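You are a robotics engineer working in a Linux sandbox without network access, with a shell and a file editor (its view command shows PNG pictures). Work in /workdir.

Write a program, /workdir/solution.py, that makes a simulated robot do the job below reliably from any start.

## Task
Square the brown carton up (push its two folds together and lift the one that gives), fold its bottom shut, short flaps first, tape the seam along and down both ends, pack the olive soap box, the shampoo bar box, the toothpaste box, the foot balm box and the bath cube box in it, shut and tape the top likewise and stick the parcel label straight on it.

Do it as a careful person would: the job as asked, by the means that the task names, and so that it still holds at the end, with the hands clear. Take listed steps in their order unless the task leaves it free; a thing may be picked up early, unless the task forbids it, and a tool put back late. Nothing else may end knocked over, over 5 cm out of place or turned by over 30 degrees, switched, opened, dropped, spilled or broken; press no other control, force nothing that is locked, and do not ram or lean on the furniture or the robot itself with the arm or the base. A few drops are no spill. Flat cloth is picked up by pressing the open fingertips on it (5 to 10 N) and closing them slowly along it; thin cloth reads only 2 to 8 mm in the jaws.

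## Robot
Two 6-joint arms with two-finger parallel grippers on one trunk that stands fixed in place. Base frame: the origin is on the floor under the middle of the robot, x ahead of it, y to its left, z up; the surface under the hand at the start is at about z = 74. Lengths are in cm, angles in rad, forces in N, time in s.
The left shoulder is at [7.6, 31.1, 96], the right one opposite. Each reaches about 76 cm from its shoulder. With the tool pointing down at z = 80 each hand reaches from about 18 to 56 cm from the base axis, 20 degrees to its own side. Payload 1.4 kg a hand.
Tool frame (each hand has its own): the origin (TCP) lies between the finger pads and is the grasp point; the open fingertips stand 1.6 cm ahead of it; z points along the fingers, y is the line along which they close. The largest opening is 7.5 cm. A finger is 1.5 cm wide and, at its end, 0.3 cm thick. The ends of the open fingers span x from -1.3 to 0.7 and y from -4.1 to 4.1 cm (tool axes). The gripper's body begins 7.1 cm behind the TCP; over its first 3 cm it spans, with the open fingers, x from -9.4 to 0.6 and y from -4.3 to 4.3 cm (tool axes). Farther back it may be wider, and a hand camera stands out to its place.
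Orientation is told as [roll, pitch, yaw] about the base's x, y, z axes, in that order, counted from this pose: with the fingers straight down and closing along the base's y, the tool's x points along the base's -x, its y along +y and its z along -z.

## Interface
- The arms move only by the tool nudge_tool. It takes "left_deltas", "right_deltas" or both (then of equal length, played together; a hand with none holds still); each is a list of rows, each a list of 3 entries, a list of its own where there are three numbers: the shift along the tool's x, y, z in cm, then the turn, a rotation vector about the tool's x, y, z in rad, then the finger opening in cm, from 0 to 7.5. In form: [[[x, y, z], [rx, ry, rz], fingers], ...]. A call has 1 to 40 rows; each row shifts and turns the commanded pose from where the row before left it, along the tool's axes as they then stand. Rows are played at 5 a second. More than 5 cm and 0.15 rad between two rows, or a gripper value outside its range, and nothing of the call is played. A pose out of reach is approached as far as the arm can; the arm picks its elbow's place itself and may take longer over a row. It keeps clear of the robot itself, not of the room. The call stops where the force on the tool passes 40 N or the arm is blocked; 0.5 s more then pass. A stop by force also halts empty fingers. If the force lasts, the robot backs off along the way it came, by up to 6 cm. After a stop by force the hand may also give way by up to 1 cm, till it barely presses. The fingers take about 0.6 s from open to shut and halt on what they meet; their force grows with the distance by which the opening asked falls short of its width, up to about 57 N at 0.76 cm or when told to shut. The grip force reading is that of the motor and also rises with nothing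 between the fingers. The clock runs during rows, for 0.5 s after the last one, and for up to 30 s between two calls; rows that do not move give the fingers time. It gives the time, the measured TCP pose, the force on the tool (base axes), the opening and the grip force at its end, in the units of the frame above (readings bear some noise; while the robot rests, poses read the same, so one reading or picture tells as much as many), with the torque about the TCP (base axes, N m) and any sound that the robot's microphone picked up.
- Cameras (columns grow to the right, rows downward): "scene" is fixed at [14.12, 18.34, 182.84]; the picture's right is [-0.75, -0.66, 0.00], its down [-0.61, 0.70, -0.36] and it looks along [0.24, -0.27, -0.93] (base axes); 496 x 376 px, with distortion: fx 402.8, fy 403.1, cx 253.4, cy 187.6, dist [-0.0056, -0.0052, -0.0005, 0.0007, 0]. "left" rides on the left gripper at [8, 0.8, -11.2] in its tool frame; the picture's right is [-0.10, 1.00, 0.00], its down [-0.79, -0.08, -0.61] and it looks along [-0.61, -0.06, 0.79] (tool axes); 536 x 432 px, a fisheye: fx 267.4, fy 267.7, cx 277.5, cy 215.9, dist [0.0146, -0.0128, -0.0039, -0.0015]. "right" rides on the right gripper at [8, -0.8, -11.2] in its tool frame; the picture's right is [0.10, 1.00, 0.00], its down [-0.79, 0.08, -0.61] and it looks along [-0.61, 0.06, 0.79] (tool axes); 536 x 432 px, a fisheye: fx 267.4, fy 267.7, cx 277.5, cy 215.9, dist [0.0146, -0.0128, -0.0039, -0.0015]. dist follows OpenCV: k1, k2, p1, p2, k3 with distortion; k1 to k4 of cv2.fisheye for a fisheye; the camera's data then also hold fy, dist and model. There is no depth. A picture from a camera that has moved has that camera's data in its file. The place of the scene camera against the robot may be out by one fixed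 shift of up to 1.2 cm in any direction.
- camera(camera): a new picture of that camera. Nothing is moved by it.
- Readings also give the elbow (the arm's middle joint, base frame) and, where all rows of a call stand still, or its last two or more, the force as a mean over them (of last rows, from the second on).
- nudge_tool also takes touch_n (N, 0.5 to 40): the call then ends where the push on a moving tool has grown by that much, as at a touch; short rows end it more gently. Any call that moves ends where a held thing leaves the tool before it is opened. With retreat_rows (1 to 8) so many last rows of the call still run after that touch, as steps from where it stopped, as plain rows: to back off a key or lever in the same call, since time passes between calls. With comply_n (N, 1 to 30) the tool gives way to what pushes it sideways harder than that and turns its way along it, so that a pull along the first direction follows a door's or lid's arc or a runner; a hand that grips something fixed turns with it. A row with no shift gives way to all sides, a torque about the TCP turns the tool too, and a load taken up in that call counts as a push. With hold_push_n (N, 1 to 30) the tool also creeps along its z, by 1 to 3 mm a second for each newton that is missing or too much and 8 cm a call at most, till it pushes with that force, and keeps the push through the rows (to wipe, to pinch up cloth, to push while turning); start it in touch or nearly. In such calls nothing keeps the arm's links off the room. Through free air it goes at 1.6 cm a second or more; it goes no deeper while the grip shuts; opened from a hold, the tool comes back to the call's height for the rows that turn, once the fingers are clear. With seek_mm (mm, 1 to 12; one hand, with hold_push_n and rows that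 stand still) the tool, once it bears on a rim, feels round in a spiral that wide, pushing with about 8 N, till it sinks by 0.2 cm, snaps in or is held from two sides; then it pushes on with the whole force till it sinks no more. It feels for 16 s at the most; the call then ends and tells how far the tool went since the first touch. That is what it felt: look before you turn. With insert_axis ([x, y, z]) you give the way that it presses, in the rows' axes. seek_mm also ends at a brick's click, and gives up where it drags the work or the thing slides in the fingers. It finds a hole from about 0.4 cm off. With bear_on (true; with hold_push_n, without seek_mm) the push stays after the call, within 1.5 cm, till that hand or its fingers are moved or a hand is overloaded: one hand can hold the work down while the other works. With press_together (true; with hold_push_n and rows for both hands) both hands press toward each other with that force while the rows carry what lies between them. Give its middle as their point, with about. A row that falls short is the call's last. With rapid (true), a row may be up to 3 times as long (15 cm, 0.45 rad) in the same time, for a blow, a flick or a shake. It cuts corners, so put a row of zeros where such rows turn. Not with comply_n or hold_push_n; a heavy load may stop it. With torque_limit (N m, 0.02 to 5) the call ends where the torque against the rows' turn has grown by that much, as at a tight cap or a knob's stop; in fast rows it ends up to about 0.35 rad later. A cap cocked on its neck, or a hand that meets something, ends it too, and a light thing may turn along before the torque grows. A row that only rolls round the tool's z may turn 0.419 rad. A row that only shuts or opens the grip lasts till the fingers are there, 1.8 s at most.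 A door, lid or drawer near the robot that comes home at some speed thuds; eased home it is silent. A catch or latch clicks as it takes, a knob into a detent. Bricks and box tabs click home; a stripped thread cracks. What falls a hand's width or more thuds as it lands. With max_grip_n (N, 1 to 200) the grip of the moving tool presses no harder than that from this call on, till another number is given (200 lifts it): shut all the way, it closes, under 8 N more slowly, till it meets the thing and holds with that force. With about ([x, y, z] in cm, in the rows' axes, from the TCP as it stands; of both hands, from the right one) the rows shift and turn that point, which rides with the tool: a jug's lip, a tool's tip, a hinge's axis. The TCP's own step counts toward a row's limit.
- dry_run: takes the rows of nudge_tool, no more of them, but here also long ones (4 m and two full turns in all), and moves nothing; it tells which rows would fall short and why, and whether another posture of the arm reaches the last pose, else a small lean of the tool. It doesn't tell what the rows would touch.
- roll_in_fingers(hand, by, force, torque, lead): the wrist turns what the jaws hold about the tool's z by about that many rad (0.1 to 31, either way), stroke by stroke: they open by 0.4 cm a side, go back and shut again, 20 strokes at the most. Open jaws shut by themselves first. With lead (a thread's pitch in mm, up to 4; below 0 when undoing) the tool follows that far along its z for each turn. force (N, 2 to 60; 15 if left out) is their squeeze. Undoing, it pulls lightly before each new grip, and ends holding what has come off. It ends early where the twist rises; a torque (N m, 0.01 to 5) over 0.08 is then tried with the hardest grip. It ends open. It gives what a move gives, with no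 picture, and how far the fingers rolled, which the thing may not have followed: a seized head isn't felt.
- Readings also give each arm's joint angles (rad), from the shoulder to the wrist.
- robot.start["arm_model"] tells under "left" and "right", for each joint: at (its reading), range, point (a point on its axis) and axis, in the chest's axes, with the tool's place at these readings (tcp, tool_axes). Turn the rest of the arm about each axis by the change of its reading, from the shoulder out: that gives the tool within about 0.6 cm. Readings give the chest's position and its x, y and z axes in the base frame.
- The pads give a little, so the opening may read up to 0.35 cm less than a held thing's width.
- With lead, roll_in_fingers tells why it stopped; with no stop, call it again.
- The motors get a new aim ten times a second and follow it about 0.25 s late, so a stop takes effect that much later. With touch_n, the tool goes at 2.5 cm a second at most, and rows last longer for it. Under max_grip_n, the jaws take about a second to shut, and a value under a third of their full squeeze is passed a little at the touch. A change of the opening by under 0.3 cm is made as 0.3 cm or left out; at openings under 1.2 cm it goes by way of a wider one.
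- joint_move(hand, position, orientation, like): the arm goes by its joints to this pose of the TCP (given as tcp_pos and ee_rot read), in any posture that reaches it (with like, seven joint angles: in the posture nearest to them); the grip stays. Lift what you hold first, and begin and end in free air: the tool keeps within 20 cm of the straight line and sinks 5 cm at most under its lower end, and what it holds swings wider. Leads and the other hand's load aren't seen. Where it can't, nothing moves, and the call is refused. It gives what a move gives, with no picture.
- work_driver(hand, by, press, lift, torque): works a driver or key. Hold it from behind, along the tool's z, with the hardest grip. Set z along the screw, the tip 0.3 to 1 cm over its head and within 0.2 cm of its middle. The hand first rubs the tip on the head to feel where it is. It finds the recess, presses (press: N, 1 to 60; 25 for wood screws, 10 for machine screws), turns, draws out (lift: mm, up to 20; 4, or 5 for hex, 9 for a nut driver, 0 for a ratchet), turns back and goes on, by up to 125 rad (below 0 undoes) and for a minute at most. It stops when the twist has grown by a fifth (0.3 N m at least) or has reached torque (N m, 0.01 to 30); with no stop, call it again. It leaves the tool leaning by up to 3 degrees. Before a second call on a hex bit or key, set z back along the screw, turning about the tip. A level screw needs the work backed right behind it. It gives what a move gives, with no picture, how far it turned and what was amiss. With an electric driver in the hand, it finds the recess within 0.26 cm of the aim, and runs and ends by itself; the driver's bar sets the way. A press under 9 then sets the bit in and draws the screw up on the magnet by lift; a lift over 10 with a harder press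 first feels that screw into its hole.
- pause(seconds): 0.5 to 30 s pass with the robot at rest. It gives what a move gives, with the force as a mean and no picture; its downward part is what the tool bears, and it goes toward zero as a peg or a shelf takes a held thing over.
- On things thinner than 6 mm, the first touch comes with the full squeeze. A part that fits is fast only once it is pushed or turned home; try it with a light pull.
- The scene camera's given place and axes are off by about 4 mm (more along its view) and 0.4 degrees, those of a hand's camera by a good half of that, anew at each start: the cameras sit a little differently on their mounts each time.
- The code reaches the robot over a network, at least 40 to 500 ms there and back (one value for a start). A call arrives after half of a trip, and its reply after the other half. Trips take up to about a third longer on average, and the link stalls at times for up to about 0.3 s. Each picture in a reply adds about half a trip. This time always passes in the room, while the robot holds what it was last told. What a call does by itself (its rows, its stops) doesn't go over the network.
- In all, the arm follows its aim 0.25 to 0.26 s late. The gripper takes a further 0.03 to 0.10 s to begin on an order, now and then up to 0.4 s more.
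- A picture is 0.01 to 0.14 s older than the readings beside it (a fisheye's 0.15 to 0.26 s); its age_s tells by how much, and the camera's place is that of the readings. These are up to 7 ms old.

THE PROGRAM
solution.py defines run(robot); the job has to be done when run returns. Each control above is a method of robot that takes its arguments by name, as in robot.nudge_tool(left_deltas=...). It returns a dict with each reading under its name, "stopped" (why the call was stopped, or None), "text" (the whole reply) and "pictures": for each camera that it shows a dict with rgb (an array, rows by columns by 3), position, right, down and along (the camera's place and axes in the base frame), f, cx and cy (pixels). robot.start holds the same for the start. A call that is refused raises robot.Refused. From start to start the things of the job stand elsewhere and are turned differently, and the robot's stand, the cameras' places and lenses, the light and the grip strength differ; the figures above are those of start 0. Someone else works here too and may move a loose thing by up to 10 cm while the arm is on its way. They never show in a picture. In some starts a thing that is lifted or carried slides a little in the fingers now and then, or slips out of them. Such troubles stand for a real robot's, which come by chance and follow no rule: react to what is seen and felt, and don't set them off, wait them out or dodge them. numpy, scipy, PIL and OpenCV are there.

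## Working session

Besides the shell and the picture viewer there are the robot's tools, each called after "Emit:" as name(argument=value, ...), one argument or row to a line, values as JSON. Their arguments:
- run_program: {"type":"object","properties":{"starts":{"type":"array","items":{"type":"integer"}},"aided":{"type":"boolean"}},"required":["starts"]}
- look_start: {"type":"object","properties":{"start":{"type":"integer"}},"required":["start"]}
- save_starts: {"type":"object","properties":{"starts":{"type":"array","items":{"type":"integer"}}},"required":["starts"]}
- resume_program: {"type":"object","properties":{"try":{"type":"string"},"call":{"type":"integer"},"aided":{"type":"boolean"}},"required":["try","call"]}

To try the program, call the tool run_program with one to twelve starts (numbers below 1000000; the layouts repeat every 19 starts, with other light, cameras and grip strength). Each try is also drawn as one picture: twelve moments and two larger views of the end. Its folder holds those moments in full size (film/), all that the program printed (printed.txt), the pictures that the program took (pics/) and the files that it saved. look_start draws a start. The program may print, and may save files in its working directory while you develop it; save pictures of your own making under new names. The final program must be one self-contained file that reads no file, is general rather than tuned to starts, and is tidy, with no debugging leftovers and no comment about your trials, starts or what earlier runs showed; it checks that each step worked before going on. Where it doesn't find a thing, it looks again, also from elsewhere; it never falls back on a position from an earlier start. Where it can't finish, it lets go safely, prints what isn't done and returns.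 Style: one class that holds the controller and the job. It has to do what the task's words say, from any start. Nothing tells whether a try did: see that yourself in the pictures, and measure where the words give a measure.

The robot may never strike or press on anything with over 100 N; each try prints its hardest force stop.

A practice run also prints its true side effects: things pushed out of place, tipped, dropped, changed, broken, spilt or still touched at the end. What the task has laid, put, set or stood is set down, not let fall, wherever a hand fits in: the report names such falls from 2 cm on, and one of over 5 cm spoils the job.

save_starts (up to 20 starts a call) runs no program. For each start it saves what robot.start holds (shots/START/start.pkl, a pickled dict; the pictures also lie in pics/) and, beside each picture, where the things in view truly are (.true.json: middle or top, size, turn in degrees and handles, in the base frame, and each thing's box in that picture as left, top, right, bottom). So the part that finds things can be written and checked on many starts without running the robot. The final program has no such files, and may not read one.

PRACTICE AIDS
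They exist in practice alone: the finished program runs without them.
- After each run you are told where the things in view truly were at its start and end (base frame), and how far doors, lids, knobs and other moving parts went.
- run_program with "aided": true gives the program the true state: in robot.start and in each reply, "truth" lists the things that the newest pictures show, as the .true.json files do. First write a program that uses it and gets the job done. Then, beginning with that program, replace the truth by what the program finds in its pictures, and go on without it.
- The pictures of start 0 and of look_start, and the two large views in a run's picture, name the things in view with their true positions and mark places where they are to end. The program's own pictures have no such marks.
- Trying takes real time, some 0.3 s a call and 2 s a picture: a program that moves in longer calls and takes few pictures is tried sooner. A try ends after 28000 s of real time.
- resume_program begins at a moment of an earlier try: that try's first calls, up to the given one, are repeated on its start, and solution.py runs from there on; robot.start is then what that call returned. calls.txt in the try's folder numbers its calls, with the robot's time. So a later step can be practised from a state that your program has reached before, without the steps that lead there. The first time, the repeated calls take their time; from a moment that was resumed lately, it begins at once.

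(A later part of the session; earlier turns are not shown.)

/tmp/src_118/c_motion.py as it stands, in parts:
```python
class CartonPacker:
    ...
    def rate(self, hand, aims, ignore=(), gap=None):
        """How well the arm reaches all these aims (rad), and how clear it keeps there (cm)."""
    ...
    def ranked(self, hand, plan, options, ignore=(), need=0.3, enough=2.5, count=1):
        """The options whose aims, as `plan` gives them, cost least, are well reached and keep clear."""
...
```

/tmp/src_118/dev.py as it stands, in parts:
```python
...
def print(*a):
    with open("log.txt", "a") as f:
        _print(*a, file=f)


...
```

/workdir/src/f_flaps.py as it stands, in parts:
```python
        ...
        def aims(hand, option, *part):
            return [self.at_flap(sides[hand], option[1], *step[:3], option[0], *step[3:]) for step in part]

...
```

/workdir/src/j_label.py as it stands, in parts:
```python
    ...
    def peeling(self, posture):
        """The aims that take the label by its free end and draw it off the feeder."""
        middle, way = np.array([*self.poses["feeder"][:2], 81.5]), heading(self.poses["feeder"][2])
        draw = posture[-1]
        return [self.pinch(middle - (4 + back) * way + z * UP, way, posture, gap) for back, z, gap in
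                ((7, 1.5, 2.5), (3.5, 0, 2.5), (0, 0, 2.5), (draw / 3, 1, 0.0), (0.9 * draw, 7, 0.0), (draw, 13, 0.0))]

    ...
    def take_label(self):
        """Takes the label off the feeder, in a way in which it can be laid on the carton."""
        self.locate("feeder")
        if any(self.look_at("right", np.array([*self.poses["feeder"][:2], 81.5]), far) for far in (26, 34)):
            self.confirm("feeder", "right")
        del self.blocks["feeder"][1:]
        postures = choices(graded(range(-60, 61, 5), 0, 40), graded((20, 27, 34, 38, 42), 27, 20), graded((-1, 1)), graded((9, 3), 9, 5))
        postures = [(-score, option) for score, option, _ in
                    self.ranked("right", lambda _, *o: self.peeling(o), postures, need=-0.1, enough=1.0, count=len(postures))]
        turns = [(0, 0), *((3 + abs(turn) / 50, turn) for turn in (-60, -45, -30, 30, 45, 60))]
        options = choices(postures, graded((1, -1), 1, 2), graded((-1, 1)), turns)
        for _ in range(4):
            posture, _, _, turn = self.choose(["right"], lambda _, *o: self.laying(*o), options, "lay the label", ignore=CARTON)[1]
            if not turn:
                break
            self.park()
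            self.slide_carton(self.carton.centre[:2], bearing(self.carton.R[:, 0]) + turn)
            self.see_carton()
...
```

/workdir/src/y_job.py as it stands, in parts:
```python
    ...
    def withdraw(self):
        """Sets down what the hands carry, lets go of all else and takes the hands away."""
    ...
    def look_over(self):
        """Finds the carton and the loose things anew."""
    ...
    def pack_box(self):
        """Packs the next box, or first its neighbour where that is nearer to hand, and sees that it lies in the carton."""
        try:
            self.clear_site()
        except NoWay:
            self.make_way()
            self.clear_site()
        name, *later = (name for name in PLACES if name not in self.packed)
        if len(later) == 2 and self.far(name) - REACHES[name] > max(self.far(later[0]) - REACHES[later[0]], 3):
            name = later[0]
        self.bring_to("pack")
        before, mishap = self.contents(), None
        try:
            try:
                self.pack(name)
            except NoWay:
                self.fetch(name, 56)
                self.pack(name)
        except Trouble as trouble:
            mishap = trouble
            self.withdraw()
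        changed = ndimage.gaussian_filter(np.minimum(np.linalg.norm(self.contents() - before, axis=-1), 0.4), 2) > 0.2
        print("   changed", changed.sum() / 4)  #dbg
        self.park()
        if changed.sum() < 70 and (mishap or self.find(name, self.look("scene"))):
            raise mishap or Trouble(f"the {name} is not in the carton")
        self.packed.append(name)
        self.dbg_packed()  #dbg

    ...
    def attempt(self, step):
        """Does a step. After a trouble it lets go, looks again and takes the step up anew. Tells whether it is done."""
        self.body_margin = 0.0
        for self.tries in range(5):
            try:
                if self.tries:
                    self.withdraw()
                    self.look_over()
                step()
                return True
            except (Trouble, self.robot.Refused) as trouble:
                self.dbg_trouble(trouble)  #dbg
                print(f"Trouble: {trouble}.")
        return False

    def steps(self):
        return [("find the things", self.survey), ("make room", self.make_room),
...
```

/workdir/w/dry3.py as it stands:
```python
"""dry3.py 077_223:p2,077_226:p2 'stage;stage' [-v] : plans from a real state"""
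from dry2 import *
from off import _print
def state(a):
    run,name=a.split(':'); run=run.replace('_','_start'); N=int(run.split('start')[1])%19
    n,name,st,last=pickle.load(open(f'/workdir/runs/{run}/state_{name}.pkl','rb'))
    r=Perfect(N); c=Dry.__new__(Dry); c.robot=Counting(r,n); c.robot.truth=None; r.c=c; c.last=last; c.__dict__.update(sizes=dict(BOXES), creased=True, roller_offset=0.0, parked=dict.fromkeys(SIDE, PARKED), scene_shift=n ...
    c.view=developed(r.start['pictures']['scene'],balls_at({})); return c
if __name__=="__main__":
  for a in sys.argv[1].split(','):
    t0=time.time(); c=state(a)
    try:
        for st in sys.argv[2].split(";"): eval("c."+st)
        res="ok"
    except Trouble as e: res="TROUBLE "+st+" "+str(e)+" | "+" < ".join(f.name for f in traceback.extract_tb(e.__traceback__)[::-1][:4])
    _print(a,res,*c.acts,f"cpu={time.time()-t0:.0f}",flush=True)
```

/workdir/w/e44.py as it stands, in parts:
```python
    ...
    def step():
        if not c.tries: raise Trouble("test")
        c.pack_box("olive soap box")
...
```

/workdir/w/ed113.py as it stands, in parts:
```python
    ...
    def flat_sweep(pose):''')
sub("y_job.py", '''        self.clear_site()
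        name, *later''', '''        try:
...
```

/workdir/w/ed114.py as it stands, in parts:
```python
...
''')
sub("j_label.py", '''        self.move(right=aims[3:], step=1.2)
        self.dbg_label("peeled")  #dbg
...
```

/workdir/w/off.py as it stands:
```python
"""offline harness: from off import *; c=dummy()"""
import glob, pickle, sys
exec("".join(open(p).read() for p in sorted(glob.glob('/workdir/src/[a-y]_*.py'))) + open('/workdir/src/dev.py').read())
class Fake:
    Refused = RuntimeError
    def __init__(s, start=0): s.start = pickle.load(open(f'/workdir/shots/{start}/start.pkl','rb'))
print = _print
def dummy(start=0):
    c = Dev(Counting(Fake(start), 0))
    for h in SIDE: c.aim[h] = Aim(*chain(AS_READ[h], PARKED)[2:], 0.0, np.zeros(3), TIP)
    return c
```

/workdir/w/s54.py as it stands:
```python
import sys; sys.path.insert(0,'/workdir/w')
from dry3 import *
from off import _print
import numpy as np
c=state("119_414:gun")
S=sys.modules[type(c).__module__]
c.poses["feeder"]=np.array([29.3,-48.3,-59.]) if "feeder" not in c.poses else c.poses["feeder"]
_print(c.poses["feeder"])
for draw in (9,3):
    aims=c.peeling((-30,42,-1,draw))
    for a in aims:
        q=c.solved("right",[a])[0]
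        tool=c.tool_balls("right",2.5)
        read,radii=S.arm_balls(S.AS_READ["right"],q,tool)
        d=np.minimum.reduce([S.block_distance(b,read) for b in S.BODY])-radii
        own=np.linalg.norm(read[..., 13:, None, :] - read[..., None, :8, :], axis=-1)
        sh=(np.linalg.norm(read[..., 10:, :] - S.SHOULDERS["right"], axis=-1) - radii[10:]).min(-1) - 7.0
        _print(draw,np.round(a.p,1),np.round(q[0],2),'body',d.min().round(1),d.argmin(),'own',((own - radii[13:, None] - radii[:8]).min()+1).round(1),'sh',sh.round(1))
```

```bash
cd /workdir; cat w/py; w/py s54.py 2>&1 | tail -20
```

```text
#!/bin/bash
cd /workdir/w; OMP_NUM_THREADS=1 OPENBLAS_NUM_THREADS=1 PYTHONPATH=/workdir/w:$PYTHONPATH exec python3 "$@"
[ 28.53824246 -47.65756475 -59.74023655]
9 [ 22.9 -36.9  84. ] [0.38 0.46 2.36 0.87 2.44 0.3 ] body 1.6 32 own 7.1 sh [0.8]
9 [ 24.7 -39.9  82.5] [0.23 0.49 2.37 0.68 2.52 0.11] body 0.4 32 own 7.7 sh [2.8]
9 [ 26.5 -42.9  82.5] [ 0.1   0.48  2.35  0.55  2.56 -0.09] body 1.7 32 own 8.0 sh [4.8]
9 [ 24.9 -40.3  83.5] [0.21 0.45 2.36 0.71 2.52 0.08] body 1.5 32 own 7.6 sh [2.7]
9 [ 22.4 -35.9  89.5] [0.43 0.27 2.31 1.14 2.42 0.35] body 4.6 39 own 3.1 sh [0.6]
9 [ 21.9 -35.2  95.5] [0.47 0.12 2.21 1.42 2.39 0.4 ] body 6.3 39 own 0.3 sh [3.6]
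3 [ 22.9 -36.9  84. ] [0.38 0.46 2.36 0.87 2.44 0.3 ] body 1.6 32 own 7.1 sh [0.8]
3 [ 24.7 -39.9  82.5] [0.23 0.49 2.37 0.68 2.52 0.11] body 0.4 32 own 7.7 sh [2.8]
3 [ 26.5 -42.9  82.5] [ 0.1   0.48  2.35  0.55  2.56 -0.09] body 1.7 32 own 8.0 sh [4.8]
3 [ 26.  -42.1  83.5] [ 0.13  0.44  2.36  0.63  2.55 -0.04] body 2.0 32 own 7.8 sh [3.9]
3 [ 25.1 -40.6  89.5] [0.2  0.24 2.31 0.95 2.53 0.06] body 7.2 39 own 4.7 sh [2.9]
3 [ 24.9 -40.3  95.5] [0.21 0.1  2.2  1.23 2.52 0.08] body 8.9 39 own 2.9 sh [5.5]
```

```bash
cd /workdir; cat > w/ed115.py <<'E'
import sys
sys.path.insert(0,'/workdir/w'); from ed import *
sub("j_label.py", '''        postures = [(-score, option) for score, option, _ in
                    self.ranked("right", lambda _, *o: self.peeling(o), postures, need=-0.1, enough=1.0, count=len(postures))]
''', '''        found = self.ranked("right", lambda _, *o: self.peeling(o), postures, need=-0.1, enough=1.0, count=len(postures))
        postures = [(-score, option) for score, option, aims in found if self.rate("right", aims[4:])[1] > 1.2]
''')
sub("y_job.py", '''                    self.withdraw()
                    self.look_over()
                step()
''', '''                    self.withdraw()
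                    if not any(self.carrying.values()):
                        self.look_over()
                step()
''')
sub("y_job.py", '''                print(f"Trouble: {trouble}.")
''', '''                print(f"Trouble: {trouble}.")
                if isinstance(trouble, NoWay):
                    self.body_margin /= 2
''')
E
python3 w/ed115.py; python3 build.py w/e42.py runs/119_start414/state_gun.pkl
```

```text
resume at call (602, 'gun')
```

Emit:
resume_program(
  try="119_start414",
  call=602,
  aided=true,
)

```text
start 414: the program ran to its end; ended at 1724 s after 39 calls; force stops 0; side effects: none; picture: runs/122_start414/film.png
truly, at the start (base frame, cm): brown carton middle [24.6, -18.1, 74.2], turned -129.0 degrees; olive soap box middle [62.6, -17.4, 75.5], turned -175.0 degrees; brown carton inside top [21.1, -15.3, 82.3], turned -129.0 degrees; shampoo bar box middle [39.0, 9.3, 75.5], turned 115.0 degrees; toothpaste box middle [49.9, 3.3, 75.5], turned -65.0 degrees; foot balm box middle [69.1, -4.3, 75.8], turned -19.0 degrees; bath cube box middle [42.8, -8.5, 75.6], turned 92.0 degrees; parcel label middle [28.3, -47.1, 81.5], turned -149.0 degrees; brown carton front top flap middle [31.7, -23.8, 74.2], turned to 0.0 degrees (shut 90.0, open 0.0); brown carton left top flap middle [33.6, -20.8, 74.8], turned to 0.0 degrees (shut 90.0, open 0.0); brown carton left wall middle [26.8, -15.3, 74.8], turned to 2.0 degrees (shut 90.0, open 0.0); brown carton back top flap middle [21.7, -36.2, 75.1], turned to 0.0 degrees (shut 90.0, open 0.0); brown carton back wall middle [14.6, -30.5, 75.1], turned to 178.0 degrees (shut 90.0, open 0.0); brown carton left bottom flap middle [20.0, -9.8, 74.8], turned to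 0.0 degrees (shut 90.0, open 0.0); brown carton front bottom flap middle [17.5, -12.3, 74.2], turned to 0.0 degrees (shut 90.0, open 0.0); label feeder middle [29.7, -49.4, 77.7], turned -149.0 degrees
truly, at the end (base frame, cm): brown carton middle [38.9, 1.2, 79.2], turned 9.0 degrees; parcel label middle [40.2, -2.9, 84.5], turned -78.0 degrees; blue tape gun middle [5.0, -55.9, 76.9], turned -59.0 degrees; label feeder middle [29.7, -49.4, 77.7], turned -149.0 degrees
truly, parts that move: brown carton front top flap turns from 90 (shut) to 0 (open) degrees: 0 at the start, 0 to 90.3 on the way, 90.3 at the end; brown carton left top flap turns from 90 (shut) to 0 (open) degrees: 0 at the start, 0 to 98.4 on the way, 98.4 at the end; brown carton left wall turns from 90 (shut) to 0 (open) degrees: 2 at the start, 2 to 87.6 on the way, 87.6 at the end; brown carton back top flap turns from 90 (shut) to 0 (open) degrees: 0 at the start, 0 to 90.2 on the way, 90.2 at the end; brown carton back wall turns from 90 (shut) to 0 (open) degrees: 178 at the start, 92.4 to 178 on the way, 92.4 at the end; brown carton left bottom flap turns from 90 (shut) to 0 (open) degrees: 0 at the start, 0 to 0 on the way, 0 at the end; brown carton front bottom flap turns from 90 (shut) to 0 (open) degrees: 0 at the start, 0 to 0 on the way, 0 at the end; brown carton right top flap turns from 90 (shut) to 0 (open) degrees: 90 at the start, 90 to 90 on the way, 90 at the end
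done
```

```bash
cd /workdir; cp -r src /tmp/src_122; grep -v '#dbg' src/a_head.py
```

```text
"""Makes up a flat carton, tapes its bottom, packs five boxes, tapes its top and labels it."""
import contextlib
import functools
import itertools
import re
from collections import namedtuple

import cv2
import numpy as np
from scipy import ndimage
from scipy.optimize import least_squares
from scipy.spatial.transform import Rotation

# ---- the robot (cm, N, rad; angles whose names end in _deg or that go to `turned` are degrees) ----
UP = np.array([0.0, 0.0, 1.0])
AHEAD = np.array([1.0, 0.0, 0.0])
SIDE = {"left": 1.0, "right": -1.0}
OTHER = {"left": "right", "right": "left"}
TOOL_DOWN = np.diag([-1.0, 1.0, -1.0])
LIMITS = np.array([[-2.58, 3.01], [-1.53, 2.05], [0.04, 3.05], [-1.53, 1.53], [0.04, 3.10], [-2.05, 2.05]])
STIFFNESS = np.array([80.0, 80.0, 80.0, 10.0, 10.0, 10.0]) * 100  # N cm / rad
MOST_LEAD = 11.0  # how far a command may lie beyond the tool before the arm counts as blocked
PARKED = np.array([-1.25, -0.1, 1.5, 1.35, 1.57, 0.0])
WORKING = np.array([0.0, 0.5, 1.7, 0.8, 1.57, 0.0])
SHOULDERS = {hand: np.array([6.0, 30.0 * side, 96.0]) for hand, side in SIDE.items()}
TIP = np.array([-0.25, 0.0, 1.6])  # between the fingertips, tool axes
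CAMERA = np.array([8.0, 0.0, -11.2])
TABLE = 74.0

# An arm: which side it is on, its shoulder, its true less its read joint angles, and how far its camera sits from
# its given place (tool axes).
Arm = namedtuple("Arm", "side shoulder offsets eye")
AS_READ = {hand: Arm(side, SHOULDERS[hand], np.zeros(6), np.zeros(3)) for hand, side in SIDE.items()}
# A tool pose with the finger opening, and the force that the tool is to put on things at its point `at`.
Aim = namedtuple("Aim", "p R gap push at", defaults=(None,) * 5)
Block = namedtuple("Block", "centre R half")
Load = namedtuple("Load", "balls centre weight")
# The carton: the middle of its walls; axes along its length, its width and up to the flaps that are next to be shut;
# the angle between its walls; whether the other end is shut; how far the next flaps are bent in, side by side.
Tube = namedtuple("Tube", "centre R shear shut flaps")
PLATE = Block(np.array([5.0, 0.0, 83.5]), np.eye(3), np.array([10.5, 40.5, 5.5]))  # on which the arms stand
BODY = [Block(np.array(centre, float), np.eye(3), np.array(half, float)) for centre, half in  # which the arms keep off
        (((0, 0, 80), (16, 40, 10)), ((0, 0, 83), (17, 43.4, 3.8)), ((-5, 0, 140), (7, 5, 50)))]

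# The postures (spin, forward, sideways) in which a hand's camera looks at the flat carton, where, and from how far.
SIGHTINGS = ((180, 0, 0, 0, 0, 28), (120, 0, -25, 5, 6, 25), (90, 15, 0, -4, -4, 30), (90, 45, 25, 6, 0, 26),
             (150, 30, 25, 8, -4, 26), (180, -15, 0, 6, 10, 24), (210, 30, -25, 8, 12, 26), (270, 45, -25, 3, -3, 27),
             (270, 15, 0, -5, 6, 30), (240, 0, 25, 0, 0, 26), (180, 15, 0, 12, 20, 32))

# ---- the things ----
LONG, WIDE, FLAP, CARD = 11.5, 8.0, 8.0, 0.35  # the carton's half length and half width inside, a flap, the card
HINGE = (4.7, 5.1)  # the creases of the short and the long flaps, from the middle of the walls
CARTON = ("carton", "walls", "short flaps", "long flaps")
BOXES = {"olive soap box": (8.2, 5.4, 3.0), "shampoo bar box": (5.8, 5.6, 3.0), "toothpaste box": (12.5, 3.6, 3.0),
         "foot balm box": (5.2, 5.0, 3.6), "bath cube box": (8.5, 4.6, 3.2)}
# Where the boxes go, in this order: how far toward the carton's left end, on which side of its middle, the inner
# edge's distance from that, how far the box leans when it is let go, and on how high a box it lies.
PLACES = {"shampoo bar box": (-7.3, 1, 1.0, 24, 0), "foot balm box": (-7.5, -1, 0.7, 14, 0),
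          "olive soap box": (0.7, 1, 1.1, 22, 0), "bath cube box": (0.6, -1, 0.7, 12, 0),
          "toothpaste box": (-3.7, 1, 1.6, 12, 3.0)}
# How far from the left shoulder each box may lie for the grip with which it is packed.
REACHES = {"bath cube box": 56, "olive soap box": 58, "toothpaste box": 66, "foot balm box": 68, "shampoo bar box": 68}
GUN_GRIP = np.array([-5.6, -1.66, -0.3])  # in the gun's axes: x to its nose, y to its roll, z off its side plate
GUN_RESTS = {0: (0, 0.0), 90: (6, -0.7), 180: (0, 0.0), -90: (20, 1.0)}  # rolled so far: its nose's pitch, its grip's rise
GUN_ROLLER = np.array([14.15, -4.8, 0.0])
GUN_BALLS = np.array([(x, -1.66, 0, 1.8) for x in (-14, -11.5, -9)] + [(14.15, -4.8, z, 1.2) for z in (-1.7, 0, 1.7)]
                     + [(3.7 + 2.6 * np.cos(a), 1.05 + 2.6 * np.sin(a), 0, 2.8) for a in np.arange(6) * np.pi / 3]
                     + [(10.5, -3.3, z, 1.6) for z in (-1.4, 1.4)])
# Where the carton lies or stands, and its yaw: to be squared up, for its short flaps, for the tape, to be packed.
SITES = {"flat": (44.5, -11.0, -98), "fold": (41.0, -4.0, -90), "tape": (39.7, -7.0, -33), "pack": (40.0, 0.0, -41)}
SITE = [Block(np.array([x, y, TABLE]), Rotation.from_euler("z", yaw, degrees=True).as_matrix(), np.array([*half, 10.0]))
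        for x, y, yaw, half in ((0, -33, 0, (50, 50)), (0, -44, 0, (61, 50)), (50, 6, 45, (7.8, 7.8)))]  # kept free for that
HANDY = {"left": np.array([42.0, 25.0, TABLE]), "right": np.array([36.0, -48.0, TABLE])}  # where a hand takes things with ease
LABEL = (11.4, 7.6, 0.02)


class Trouble(Exception):
    """A step that could not be done."""


class NoWay(Trouble):
    """A step for which the arms have no posture; nothing has been moved."""


def unit(v):
    v = np.asarray(v, float)
    return v / np.linalg.norm(v, axis=-1, keepdims=True)


def turned(axis, degrees):
    return cv2.Rodrigues(unit(axis) * np.radians(degrees))[0]


def rotvec(R):
    return Rotation.from_matrix(R).as_rotvec()


def heading(degrees):
    return np.array([np.cos(np.radians(degrees)), np.sin(np.radians(degrees)), 0.0])


def bearing(v):
    return float(np.degrees(np.arctan2(v[1], v[0])))


def wrapped(degrees, period=360.0):
    return (degrees + period / 2) % period - period / 2


def frame(z, x):
    """Axes with this z, and x as near the given one as can be."""
    z = unit(z)
    x = unit(np.asarray(x, float) - np.dot(x, z) * z)
    return np.column_stack([x, np.cross(z, x), z])


def leaning(toward, degrees, x):
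    """Axes of a tool that points down, but by so many degrees toward a level direction."""
    return frame(unit(toward) * np.sin(np.radians(degrees)) - UP * np.cos(np.radians(degrees)), x)


def tilted(spin, forward, sideways, ahead=AHEAD):
    """Axes of a tool with its x spun from a level direction, that points so far along it and to the left of it."""
    down = frame(-UP, turned(UP, spin) @ ahead)
    return turned(ahead, sideways) @ turned(np.cross(ahead, UP), forward) @ down


def blended(a, b, t):
    return a @ cv2.Rodrigues(rotvec(a.T @ b) * t)[0]


def graded(values, best=0.0, per=np.inf):
    """Values to choose from, each with a cost that grows away from the best."""
    return [(abs(value - best) / per, value) for value in values]


def choices(*lists):
    return sorted(((sum(cost for cost, _ in pick), tuple(value for _, value in pick))
                   for pick in itertools.product(*lists)), key=lambda choice: choice[0])


FLAP_POSTURES = choices(graded(range(90, 271, 15), 180, 300), graded(range(0, 51, 10), 40, 50),
                        graded(range(-45, 46, 15), 0, 60))


def fingertip(point, R, gap=None, push=None, at=TIP):
    """The aim that puts the tool's point `at` on `point`."""
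    return Aim(np.asarray(point, float) - R @ at, R, gap, push, at)


def dot(a, b):
    return np.sum(a * b, axis=-1)


def inverse_kinematics(arm, p, R):
    """Joint angles for tool poses, and how far they are from any limit (below zero: out of reach)."""
    s, x, z = arm.side, R[..., 0], R[..., 2]
    w = p - 4.4 * x - 16.62 * z - arm.shoulder
    swing = np.arctan2(w[..., 1], w[..., 0])
    out = np.stack([np.cos(swing), np.sin(swing), 0 * swing], -1)
    pitch = (np.arctan2(dot(z, out), z[..., 2]) + np.pi / 2) % (2 * np.pi) - np.pi / 2
    r = dot(w, out) - 2.0 - 7.4 * np.sin(pitch)
    h = w[..., 2] - 7.4 * np.cos(pitch)
    upper, fore, crank = 26.4, np.hypot(6.0, 24.5), np.arctan2(6.0, 24.5)
    span = np.hypot(r, h)
    bend = np.arccos(np.clip((span ** 2 - upper ** 2 - fore ** 2) / (2 * upper * fore), -1, 1))
    shoulder = np.arctan2(r, h) - np.arctan2(fore * np.sin(bend), upper + fore * np.cos(bend))
    across = np.cos(pitch)[..., None] * out - np.sin(pitch)[..., None] * UP
    q = np.stack([-s * swing, shoulder, bend + crank, pitch - shoulder - bend - crank,
                  np.arccos(np.clip(-s * dot(z, np.cross(UP, out)), -1, 1)),
                  -s * np.arctan2(dot(np.cross(across, x), z), dot(across, x))], -1) - arm.offsets
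    stretch = np.minimum((upper + fore - span) / 10, 0.64 * (q[..., 2] - crank) * np.abs(q[..., 2] - crank))
    stops = np.minimum(q - LIMITS[:, 0], LIMITS[:, 1] - q).min(-1)
    return q, np.minimum.reduce([stops, stretch, np.sin(q[..., 4]) - 0.12])


def chain(arm, q):
    """Points and axes of the six joints, and the tool's pose, for joint angles."""
    s, q = arm.side, (q + arm.offsets)[..., None]
    swing = -s * q[..., 0, :]
    out = np.concatenate([np.cos(swing), np.sin(swing), 0 * swing], -1)
    side = np.cross(UP, out)

    def along(angle):
        return np.sin(angle) * out + np.cos(angle) * UP

    fore = q[..., 1, :] + q[..., 2, :]
    pitch = fore + q[..., 3, :]
    base = arm.shoulder + 0 * out
    shoulder = base + 2 * out
    elbow = shoulder + 26.4 * along(q[..., 1, :])
    knuckle = elbow + 24.5 * along(fore) - 6 * along(fore + np.pi / 2)
    wrist = knuckle + 7.4 * along(pitch)
    across = along(pitch + np.pi / 2)
    z = -s * np.cos(q[..., 4, :]) * side + np.sin(q[..., 4, :]) * along(pitch)
    x = np.cos(q[..., 5, :]) * across - s * np.sin(q[..., 5, :]) * np.cross(z, across)
    points = np.stack([base, shoulder, elbow, knuckle, wrist, wrist], -2)
    axes = np.stack([-s * UP + 0 * out, side, side, side, -s * across, -s * z], -2)
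    return points, axes, wrist + 4.4 * x + 16.62 * z, np.stack([x, np.cross(z, x), z], -1)


def joint_torques(arm, q, point, force):
    points, axes = chain(arm, q)[:2]
    return np.cross(axes, point - points) @ force


def hand_balls(gap):
    """The gripper with its camera as balls (x, y, z, radius) in tool axes."""
    balls = [(-4.4, 0, z, 3.0) for z in (-11.5, -14.5, -17.5)]
    balls += [(x, y, -8.0, 1.6) for x in (-7.9, -5.6, -3.2, -0.9) for y in (-3.3, -1.1, 1.1, 3.3)]
    balls += [(9.0, 0, -11.7, 1.8), (6.5, 0, -12.5, 1.2), (4.0, 0, -13.0, 1.5), (1.2, 0, -13.5, 1.9)]
    for z, back, thick in ((1.3, -1.1, 0.4), (0.2, -1.9, 0.7), (-1.0, -3.0, 1.0), (-2.4, -4.3, 1.5),
                           (-4.0, -5.9, 2.3), (-5.6, -8.6, 3.0)):
        r = thick / 2
        for x in np.linspace(back + r, 0.6 - r, 2 if z > 0 else 3):
            balls += [(x, side * (gap / 2 + r), z, r) for side in (-1, 1)]
    return np.array(balls)


def arm_balls(arm, q, tool):
    """Centres and radii of balls that cover an arm and what is given in its tool axes."""
    points, axes, p, R = chain(arm, q)
    shoulder, elbow, knuckle, wrist = (points[..., k, :] for k in (1, 2, 3, 4))
    outward = arm.side * axes[..., 4, :]
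    crank = np.cross(unit(knuckle - elbow), axes[..., 2, :])
    links = [(shoulder + (elbow - shoulder) * t, 4.5) for t in (0.4, 0.6, 0.8, 1.0)]
    links += [(elbow + (knuckle - elbow) * t + crank * 5 * (1 - t), 4.0) for t in (0.15, 0.35, 0.55, 0.7, 0.85, 1.0)]
    links += [(wrist, 3.7), (wrist + 4.0 * outward, 3.9), (wrist + 7.0 * outward, 3.9)]
    centres = np.concatenate([np.stack([c for c, _ in links], -2),
                              p[..., None, :] + tool[:, :3] @ np.swapaxes(R, -1, -2)], -2)
    return centres, np.concatenate([[r for _, r in links], tool[:, 3]])


def block_distance(block, points):
    beyond = np.abs((points - block.centre) @ block.R) - block.half
    return np.linalg.norm(np.maximum(beyond, 0), axis=-1) + np.minimum(beyond.max(-1), 0)


def body_gap(aim, blocks):
    """How far the gripper's body keeps from these blocks."""
    balls = hand_balls(aim.gap)
    balls = balls[balls[:, 2] < -6]
    return min((block_distance(block, aim.p + balls[:, :3] @ aim.R.T) - balls[:, 3]).min() for block in blocks)


def side_of(tube, k):
    """The middle of a wall's upper crease, and the way out of the wall. Sides 0 and 2 are the carton's ends."""
    slant = heading(tube.shear)
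    sign = 1 if k < 2 else -1
    out = sign * (np.array([0.0, 1.0, 0.0]) if k % 2 else np.cross(slant, UP))
    middle = sign * (WIDE * slant if k % 2 else LONG * AHEAD) + out * CARD / 2
    return tube.centre + tube.R @ (middle + HINGE[k % 2] * UP), tube.R @ out


def flap_of(tube, k, bent=None, end=1):
    """A flap at the upper end (1) or the lower one (-1)."""
    crease, out = side_of(tube, k)
    axis = end * tube.R[:, 2]
    R = turned(np.cross(out, axis), tube.flaps[k] if bent is None else bent) @ frame(axis, out)
    crease = crease + (1 - end) * HINGE[k % 2] * axis
    return Block(crease + R[:, 2] * FLAP / 2, R, np.array([CARD / 2, (WIDE, LONG)[k % 2] - CARD, FLAP / 2]))


def panels(tube):
    """The four walls, the four lower flaps and the four upper ones."""
    walls = [Block(crease - HINGE[k % 2] * tube.R[:, 2], frame(tube.R[:, 2], out),
                   np.array([CARD / 2, (WIDE, LONG)[k % 2], HINGE[k % 2]]))
             for k, (crease, out) in enumerate(side_of(tube, k) for k in range(4))]
    return walls + [flap_of(tube, k, 90 * tube.shut, -1) for k in range(4)] + [flap_of(tube, k) for k in range(4)]


def corners(blocks):
    signs = np.array(list(itertools.product((-1, 1), repeat=3)))
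    return np.vstack([block.centre + (signs * block.half) @ block.R.T for block in blocks])


def on_table(tube, lift=0.0):
    return tube._replace(centre=tube.centre + (TABLE + lift - corners(panels(tube))[:, 2].min()) * UP)


def tumbled(tube):
    """The other ways in which a carton can rest when it has rolled over its long edges."""
    ways = [on_table(tube._replace(R=turned(tube.R[:, 0], angle) @ tube.R)) for angle in (90, 180, 270)]
    return [way for way in ways if tube.shut or way.R[2, 2] > -0.5]


def part_shut(tube):
    """A standing carton with its upper flaps at each stage of being shut."""
    first, second = (bent if 50 < bent < 105 else 90 for bent in tube.flaps[::2])
    stages = [(0, 0, 0, 0), (first, 0, second, 0), (90, 50, 90, 0), (90, 0, 90, 50), (90, 50, 90, 50), (90, 90, 90, 90)]
    return [on_table(tube._replace(flaps=flaps)) for flaps in stages]


def outline(blocks, step=2.0):
    """Points along all edges of these blocks."""
    points = []
    for block in blocks:
        for axis in range(3):
            line = np.linspace(-1, 1, int(2 * block.half[axis] / step) + 2)
            grid = np.meshgrid(*(line if k == axis else (-1, 1) for k in range(3)))
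            points.append(block.centre + (np.stack(grid, -1).reshape(-1, 3) * block.half) @ block.R.T)
    return np.vstack(points)
```

```bash
cd /workdir; grep -v '#dbg' src/g_boxes.py
```

```text
    # ---------------------------------------------------------------- the boxes

    @staticmethod
    def box_grip(box, quarter, pitch, offset):
        """The tool's pose at a box, and the box's width between the fingers."""
        x = turned(UP, 90 * quarter) @ box.R[:, 0]
        spot = box.centre + offset * x + (box.half[2] - 0.3) * UP
        return Aim(spot, leaning(x, pitch, x), 7.5), 2 * box.half[1 - quarter % 2]

    @staticmethod
    def before(aim, share):
        """An aim on the way to a grip, from which the hand's camera sees the box."""
        return aim._replace(p=aim.p + share * (2.5 * UP - 5.5 * aim.R[:, 2]))

    @staticmethod
    def as_load(box, aim):
        r = box.half.min()
        spread = [np.linspace(r - half, half - r, int(half / r + 0.99)) for half in box.half]
        centres = (box.centre + np.array(list(itertools.product(*spread))) @ box.R.T - aim.p) @ aim.R
        return Load(np.column_stack([centres, np.full(len(centres), r + 0.2)]), (box.centre - aim.p) @ aim.R, 0.7)

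    def box_grips(self, name, hand, loosely=False):
        """The ways in which a hand can take a box, the best first; loosely, also near its ends."""
        box = self.blocks[name][0]

        def plan(_, *grip):
            aim = self.box_grip(box, *grip)[0]
            return [self.before(aim, 1.0), self.before(aim, 0.5), aim, aim._replace(p=aim.p + 6 * UP)]

        spares = [min(box.half[0] - 1.6, 2.6)] + [min(box.half[0] - 1.1, 4.0)] * loosely
        options = choices(graded((0, 1, 2, 3) if box.half[0] < 3 else (0, 2)), graded(range(-55, 41, 5), -20, 200),
                          graded([0, *spares, *np.negative(spares)], 0, 10))
        return self.ranked(hand, plan, options, (name,), need=0.2, enough=1.0, count=len(options))

    def pick(self, hand, name, grip):
        """Takes a box and lifts it."""
        aim = self.box_grip(self.blocks[name][0], *grip)[0]
        self.travel(**{hand: self.before(aim, 1.0)}, rest=2)
        self.confirm(name, hand)
        if self.sizes[name] != BOXES[name]:
            raise Trouble(f"the {name} stands on edge")
        box = self.blocks[name][0]
        aim, width = self.box_grip(box, *grip)
        self.move(**{hand: [self.before(aim, 0.6), aim]}, step=2.0)
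        self.come_down(hand)
        self.fingers(hand, 0.0, rest=5, max_grip_n=14)
        if not -0.8 < self.opening(hand) - width < 0.6:
            raise Trouble(f"the {name} is not in the fingers")
        self.held[hand], self.carrying[hand] = self.as_load(box, aim), (name, grip)
        del self.blocks[name]
        out = max(17.5 - corners([box])[:, 0].min(), 0) * AHEAD
        self.move(**{hand: [self.shifted(hand, out + z * UP) for z in (0.7, 6)]}, step=2.0)

    def let_go(self, hand, name, box, gap):
        self.held[hand] = self.carrying[hand] = None
        self.fingers(hand, gap)
        self.blocks[name], self.poses[name] = [box], np.array([*box.centre[:2], bearing(box.R[:, 0])])

    def pack(self, name):
        """Sets a box down at its place in the carton, leaning so that the hand keeps to the carton's middle."""
        hand, box = "left", self.blocks[name][0]
        along, side, inner, roll, height = PLACES[name]
        _, d, across = self.seam()
        floor = np.array([*self.carton.centre[:2], TABLE + 2 * CARD + height])

        def setting(grip, tilt, up, share=1.0, back=0.0):
            aim, width = self.box_grip(box, *grip)
            lying = turned(UP, bearing(d) - bearing(box.R[:, 0]) - 90 * grip[0])
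            turn = turned(d, -side * roll * share) @ turned(across, tilt) @ lying
            low = ((corners([box]) - box.centre) @ turn[2]).min()
            aside = side * (inner + width / 2) * across
            centre = floor + (along - back) * d + share * aside * np.cos(np.radians(1.6 * roll)) + (up - low) * UP
            flat = Block(floor + along * d + aside + box.half[2] * UP, lying @ box.R, box.half)
            return Aim(centre + turn @ (aim.p - box.centre), turn @ aim.R, width + 1.1), flat

        def plan(_, grip, tilt, back):
            return [setting(grip, tilt, *step)[0] for step in
                    ((0.1,), (2, 1, back), (4.5, 1, back), (7.5, 0.75, back), (10.5, 0.5, back), (19.3 - height, 0.3, back))]

        grips = [(-score, option) for score, option, _ in self.box_grips(name, hand) if min(along, option[2]) < 0]
        options = choices(grips, graded((-8, -4, 0, 4, 8, 12), 0, 40), graded((0, -0.8), 0, 10))
        option = self.choose([hand], plan, options, "pack the " + name, ignore=("carton", *BOXES), need=-0.5, enough=3)[1]
        aims = plan(hand, *option)
        self.pick(hand, name, option[0])
        carried = [aim._replace(gap=0.0) for aim in aims]
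        self.approach(left=carried[-1])
        for k in (4, 3, 2, 1, 0):
            self.move(left=carried[k], step=2.0)
            high = self.pose(hand)[0][2] - aims[k].p[2]
            if high > 1.6:
                break
        if high > 1.6 and self.pose(hand)[0][2] - aims[0].p[2] > 2.4 + 0.3 * self.tries:
            self.move(left=carried[min(k + 2, 5):], step=2.0)
            raise Trouble(f"the {name} does not go down into the carton")
        if high > 1.0:
            self.move(left=self.shifted(hand, (high - 0.5) * UP))
        self.let_go(hand, name, setting(*option[:2], 0)[1], aims[0].gap)
        self.move(left=[self.shifted(hand, 2.5 * UP), *aims[3:]])

    def contents(self):
        """What shows in the open carton from above: tint and light on a grid at the height of the boxes."""
        view = self.see_carton()
        top, d, across = self.seam()
        if any(self.look_at("left", top - 7 * UP, far, slant=13) for far in (38, 42)):
            view = self.look("left")
        along, aside = np.meshgrid(np.arange(-10.5, 10.6, 0.5), np.arange(-7.0, 7.1, 0.5))
        pixels = project(view, top - 7 * UP + along[..., None] * d + aside[..., None] * across)
        return np.stack([sampled(layer, pixels) for layer in (view.tint[..., 0], view.tint[..., 1], 0.4 * view.light)], -1)

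    @staticmethod
    def lying(name, spot, turn):
        """A box on a spot of the table, turned so far from pointing at the left shoulder."""
        return level_block(*spot[:2], TABLE + BOXES[name][2] / 2, BOXES[name], bearing(spot - SHOULDERS["left"]) + turn)

    def places_for(self, hand, name, within, gone):
        """Where a hand may set a box down, so near to the left shoulder, and what it costs. The left hand keeps off
        the site, the right one within the reach of both."""
        site, far = self.work_room(), {each: np.hypot(*(self.spots - SHOULDERS[each]).T[:2]) for each in SIDE}
        reach = np.maximum(*far.values()) - 45
        if hand == "left":
            reach = np.abs(far[hand] - 42) + 30 * (far[hand] > REACHES[name])

        def cost(k, turn):
            points = outline([self.lying(name, self.spots[k], turn)], 3.0)
            if hand == "left" and min(block_distance(block, points).min() for block in site) < 1.0:
                return np.inf
            margin, room = self.table_margin(points[points[:, 2] < TABLE + 0.1, :2]), self.room(points, (name, *gone))
            return np.inf if margin < 0.5 or room < 1 else (max(6 - room, 0) ** 2 / 9 + max(6 - margin, 0) / 3 + reach[k] / 12
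                                                           + abs(turn) / (60 if far[hand][k] < 58 else 12))

        places = [(cost(k, turn), (tuple(self.spots[k]), turn)) for k in np.flatnonzero(far["left"] < within)
                  for turn in (0, -30, 30, -60, 60)]
        return sorted(place for place in places if place[0] < 10)[:200]

    def free_places(self, hand, name, within=68):
        """The places for a box, each with what it costs to find places for the other boxes after it."""
        site = self.work_room()
        waiting = [other for other in BOXES if hand == "left" and other != name and self.in_the_way(other, site)]
        own = self.places_for(hand, name, within, waiting)
        if not (own and waiting):
            return own[:60]
        names, prices, places = zip(*((each, *place) for each in (name, *waiting)
                                      for place in (own if each == name else self.places_for(hand, each, 68, [name, *waiting]))))
        grid = np.array([(x, y, TABLE + 1.5) for x in range(15, 80) for y in range(-10, 62)])
        boxes = [self.lying(each, *place) for each, place in zip(names, places)]
        taken = np.float32([block_distance(box, grid) < 0 for box in boxes])
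        needed = np.float32([np.any([block_distance(block, grid) < 1 for block in self.room_at(box)], 0) for box in boxes])
        clash = needed @ taken.T + taken @ needed.T > 0
        least = np.inf
        for _ in range(100):
            blocked, total = clash[:len(own)], np.array(prices[:len(own)])
            for other in self.random.permutation(waiting):
                costs = np.where(blocked | (np.array(names) != other), 20, prices)
                best = (costs + self.random.uniform(0, 3, len(prices))).argmin(1)
                blocked, total = blocked | clash[best], total + costs[range(len(own)), best]
            least = np.minimum(least, total)
        return sorted(zip(least, places))[:60]

    @staticmethod
    def room_at(box):
        """The room that a box and the left hand at it take. Where the hand reaches far, its camera hangs low."""
        far = np.hypot(*(box.centre - SHOULDERS["left"])[:2]) > 58
        return [box, box._replace(half=np.array([1.5, 4.3, 1.5])),
                Block(box.centre - 14.5 * far * box.R[:, 0], box.R, np.full(3, 1.5))]

    def put_aside(self, hand, name, places):
        """Sets a box down at the best of these places."""
        box = level_block(*self.poses[name][:2], TABLE + BOXES[name][2] / 2, BOXES[name], self.poses[name][2])

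        def setting(grip, spot, turn, half):
            aim, flat = self.box_grip(box, *grip)[0], self.lying(name, spot, turn + half - 90 * (grip[0] % 2))
            return Aim(flat.centre + flat.R @ box.R.T @ (aim.p - box.centre), flat.R @ box.R.T @ aim.R, 7.5), flat

        def plan(_, grip, place, half):
            aim = setting(grip, *place, half)[0]
            return [aim, aim._replace(p=aim.p + 6 * UP)]

        if self.held[hand]:
            grips = [(0.0, self.carrying[hand][1])]
        else:
            grips = [(-score, option) for score, option, _ in self.box_grips(name, hand, loosely=True)]
        options = choices(grips, places, graded((0, 180)))
        with self.unloaded(hand):
            option = self.choose([hand], plan, options, "move the " + name, ignore=(name,), need=0.3, enough=1.0)[1]
        if not self.held[hand]:
            self.pick(hand, name, option[0])
        down, over = plan(hand, *option)
        self.travel(**{hand: over._replace(gap=0.0)})
        self.move(**{hand: down._replace(gap=0.0)}, step=2.0)
        self.let_go(hand, name, setting(option[0], *option[1], option[2])[1], 7.5)
        self.move(**{hand: over})
```

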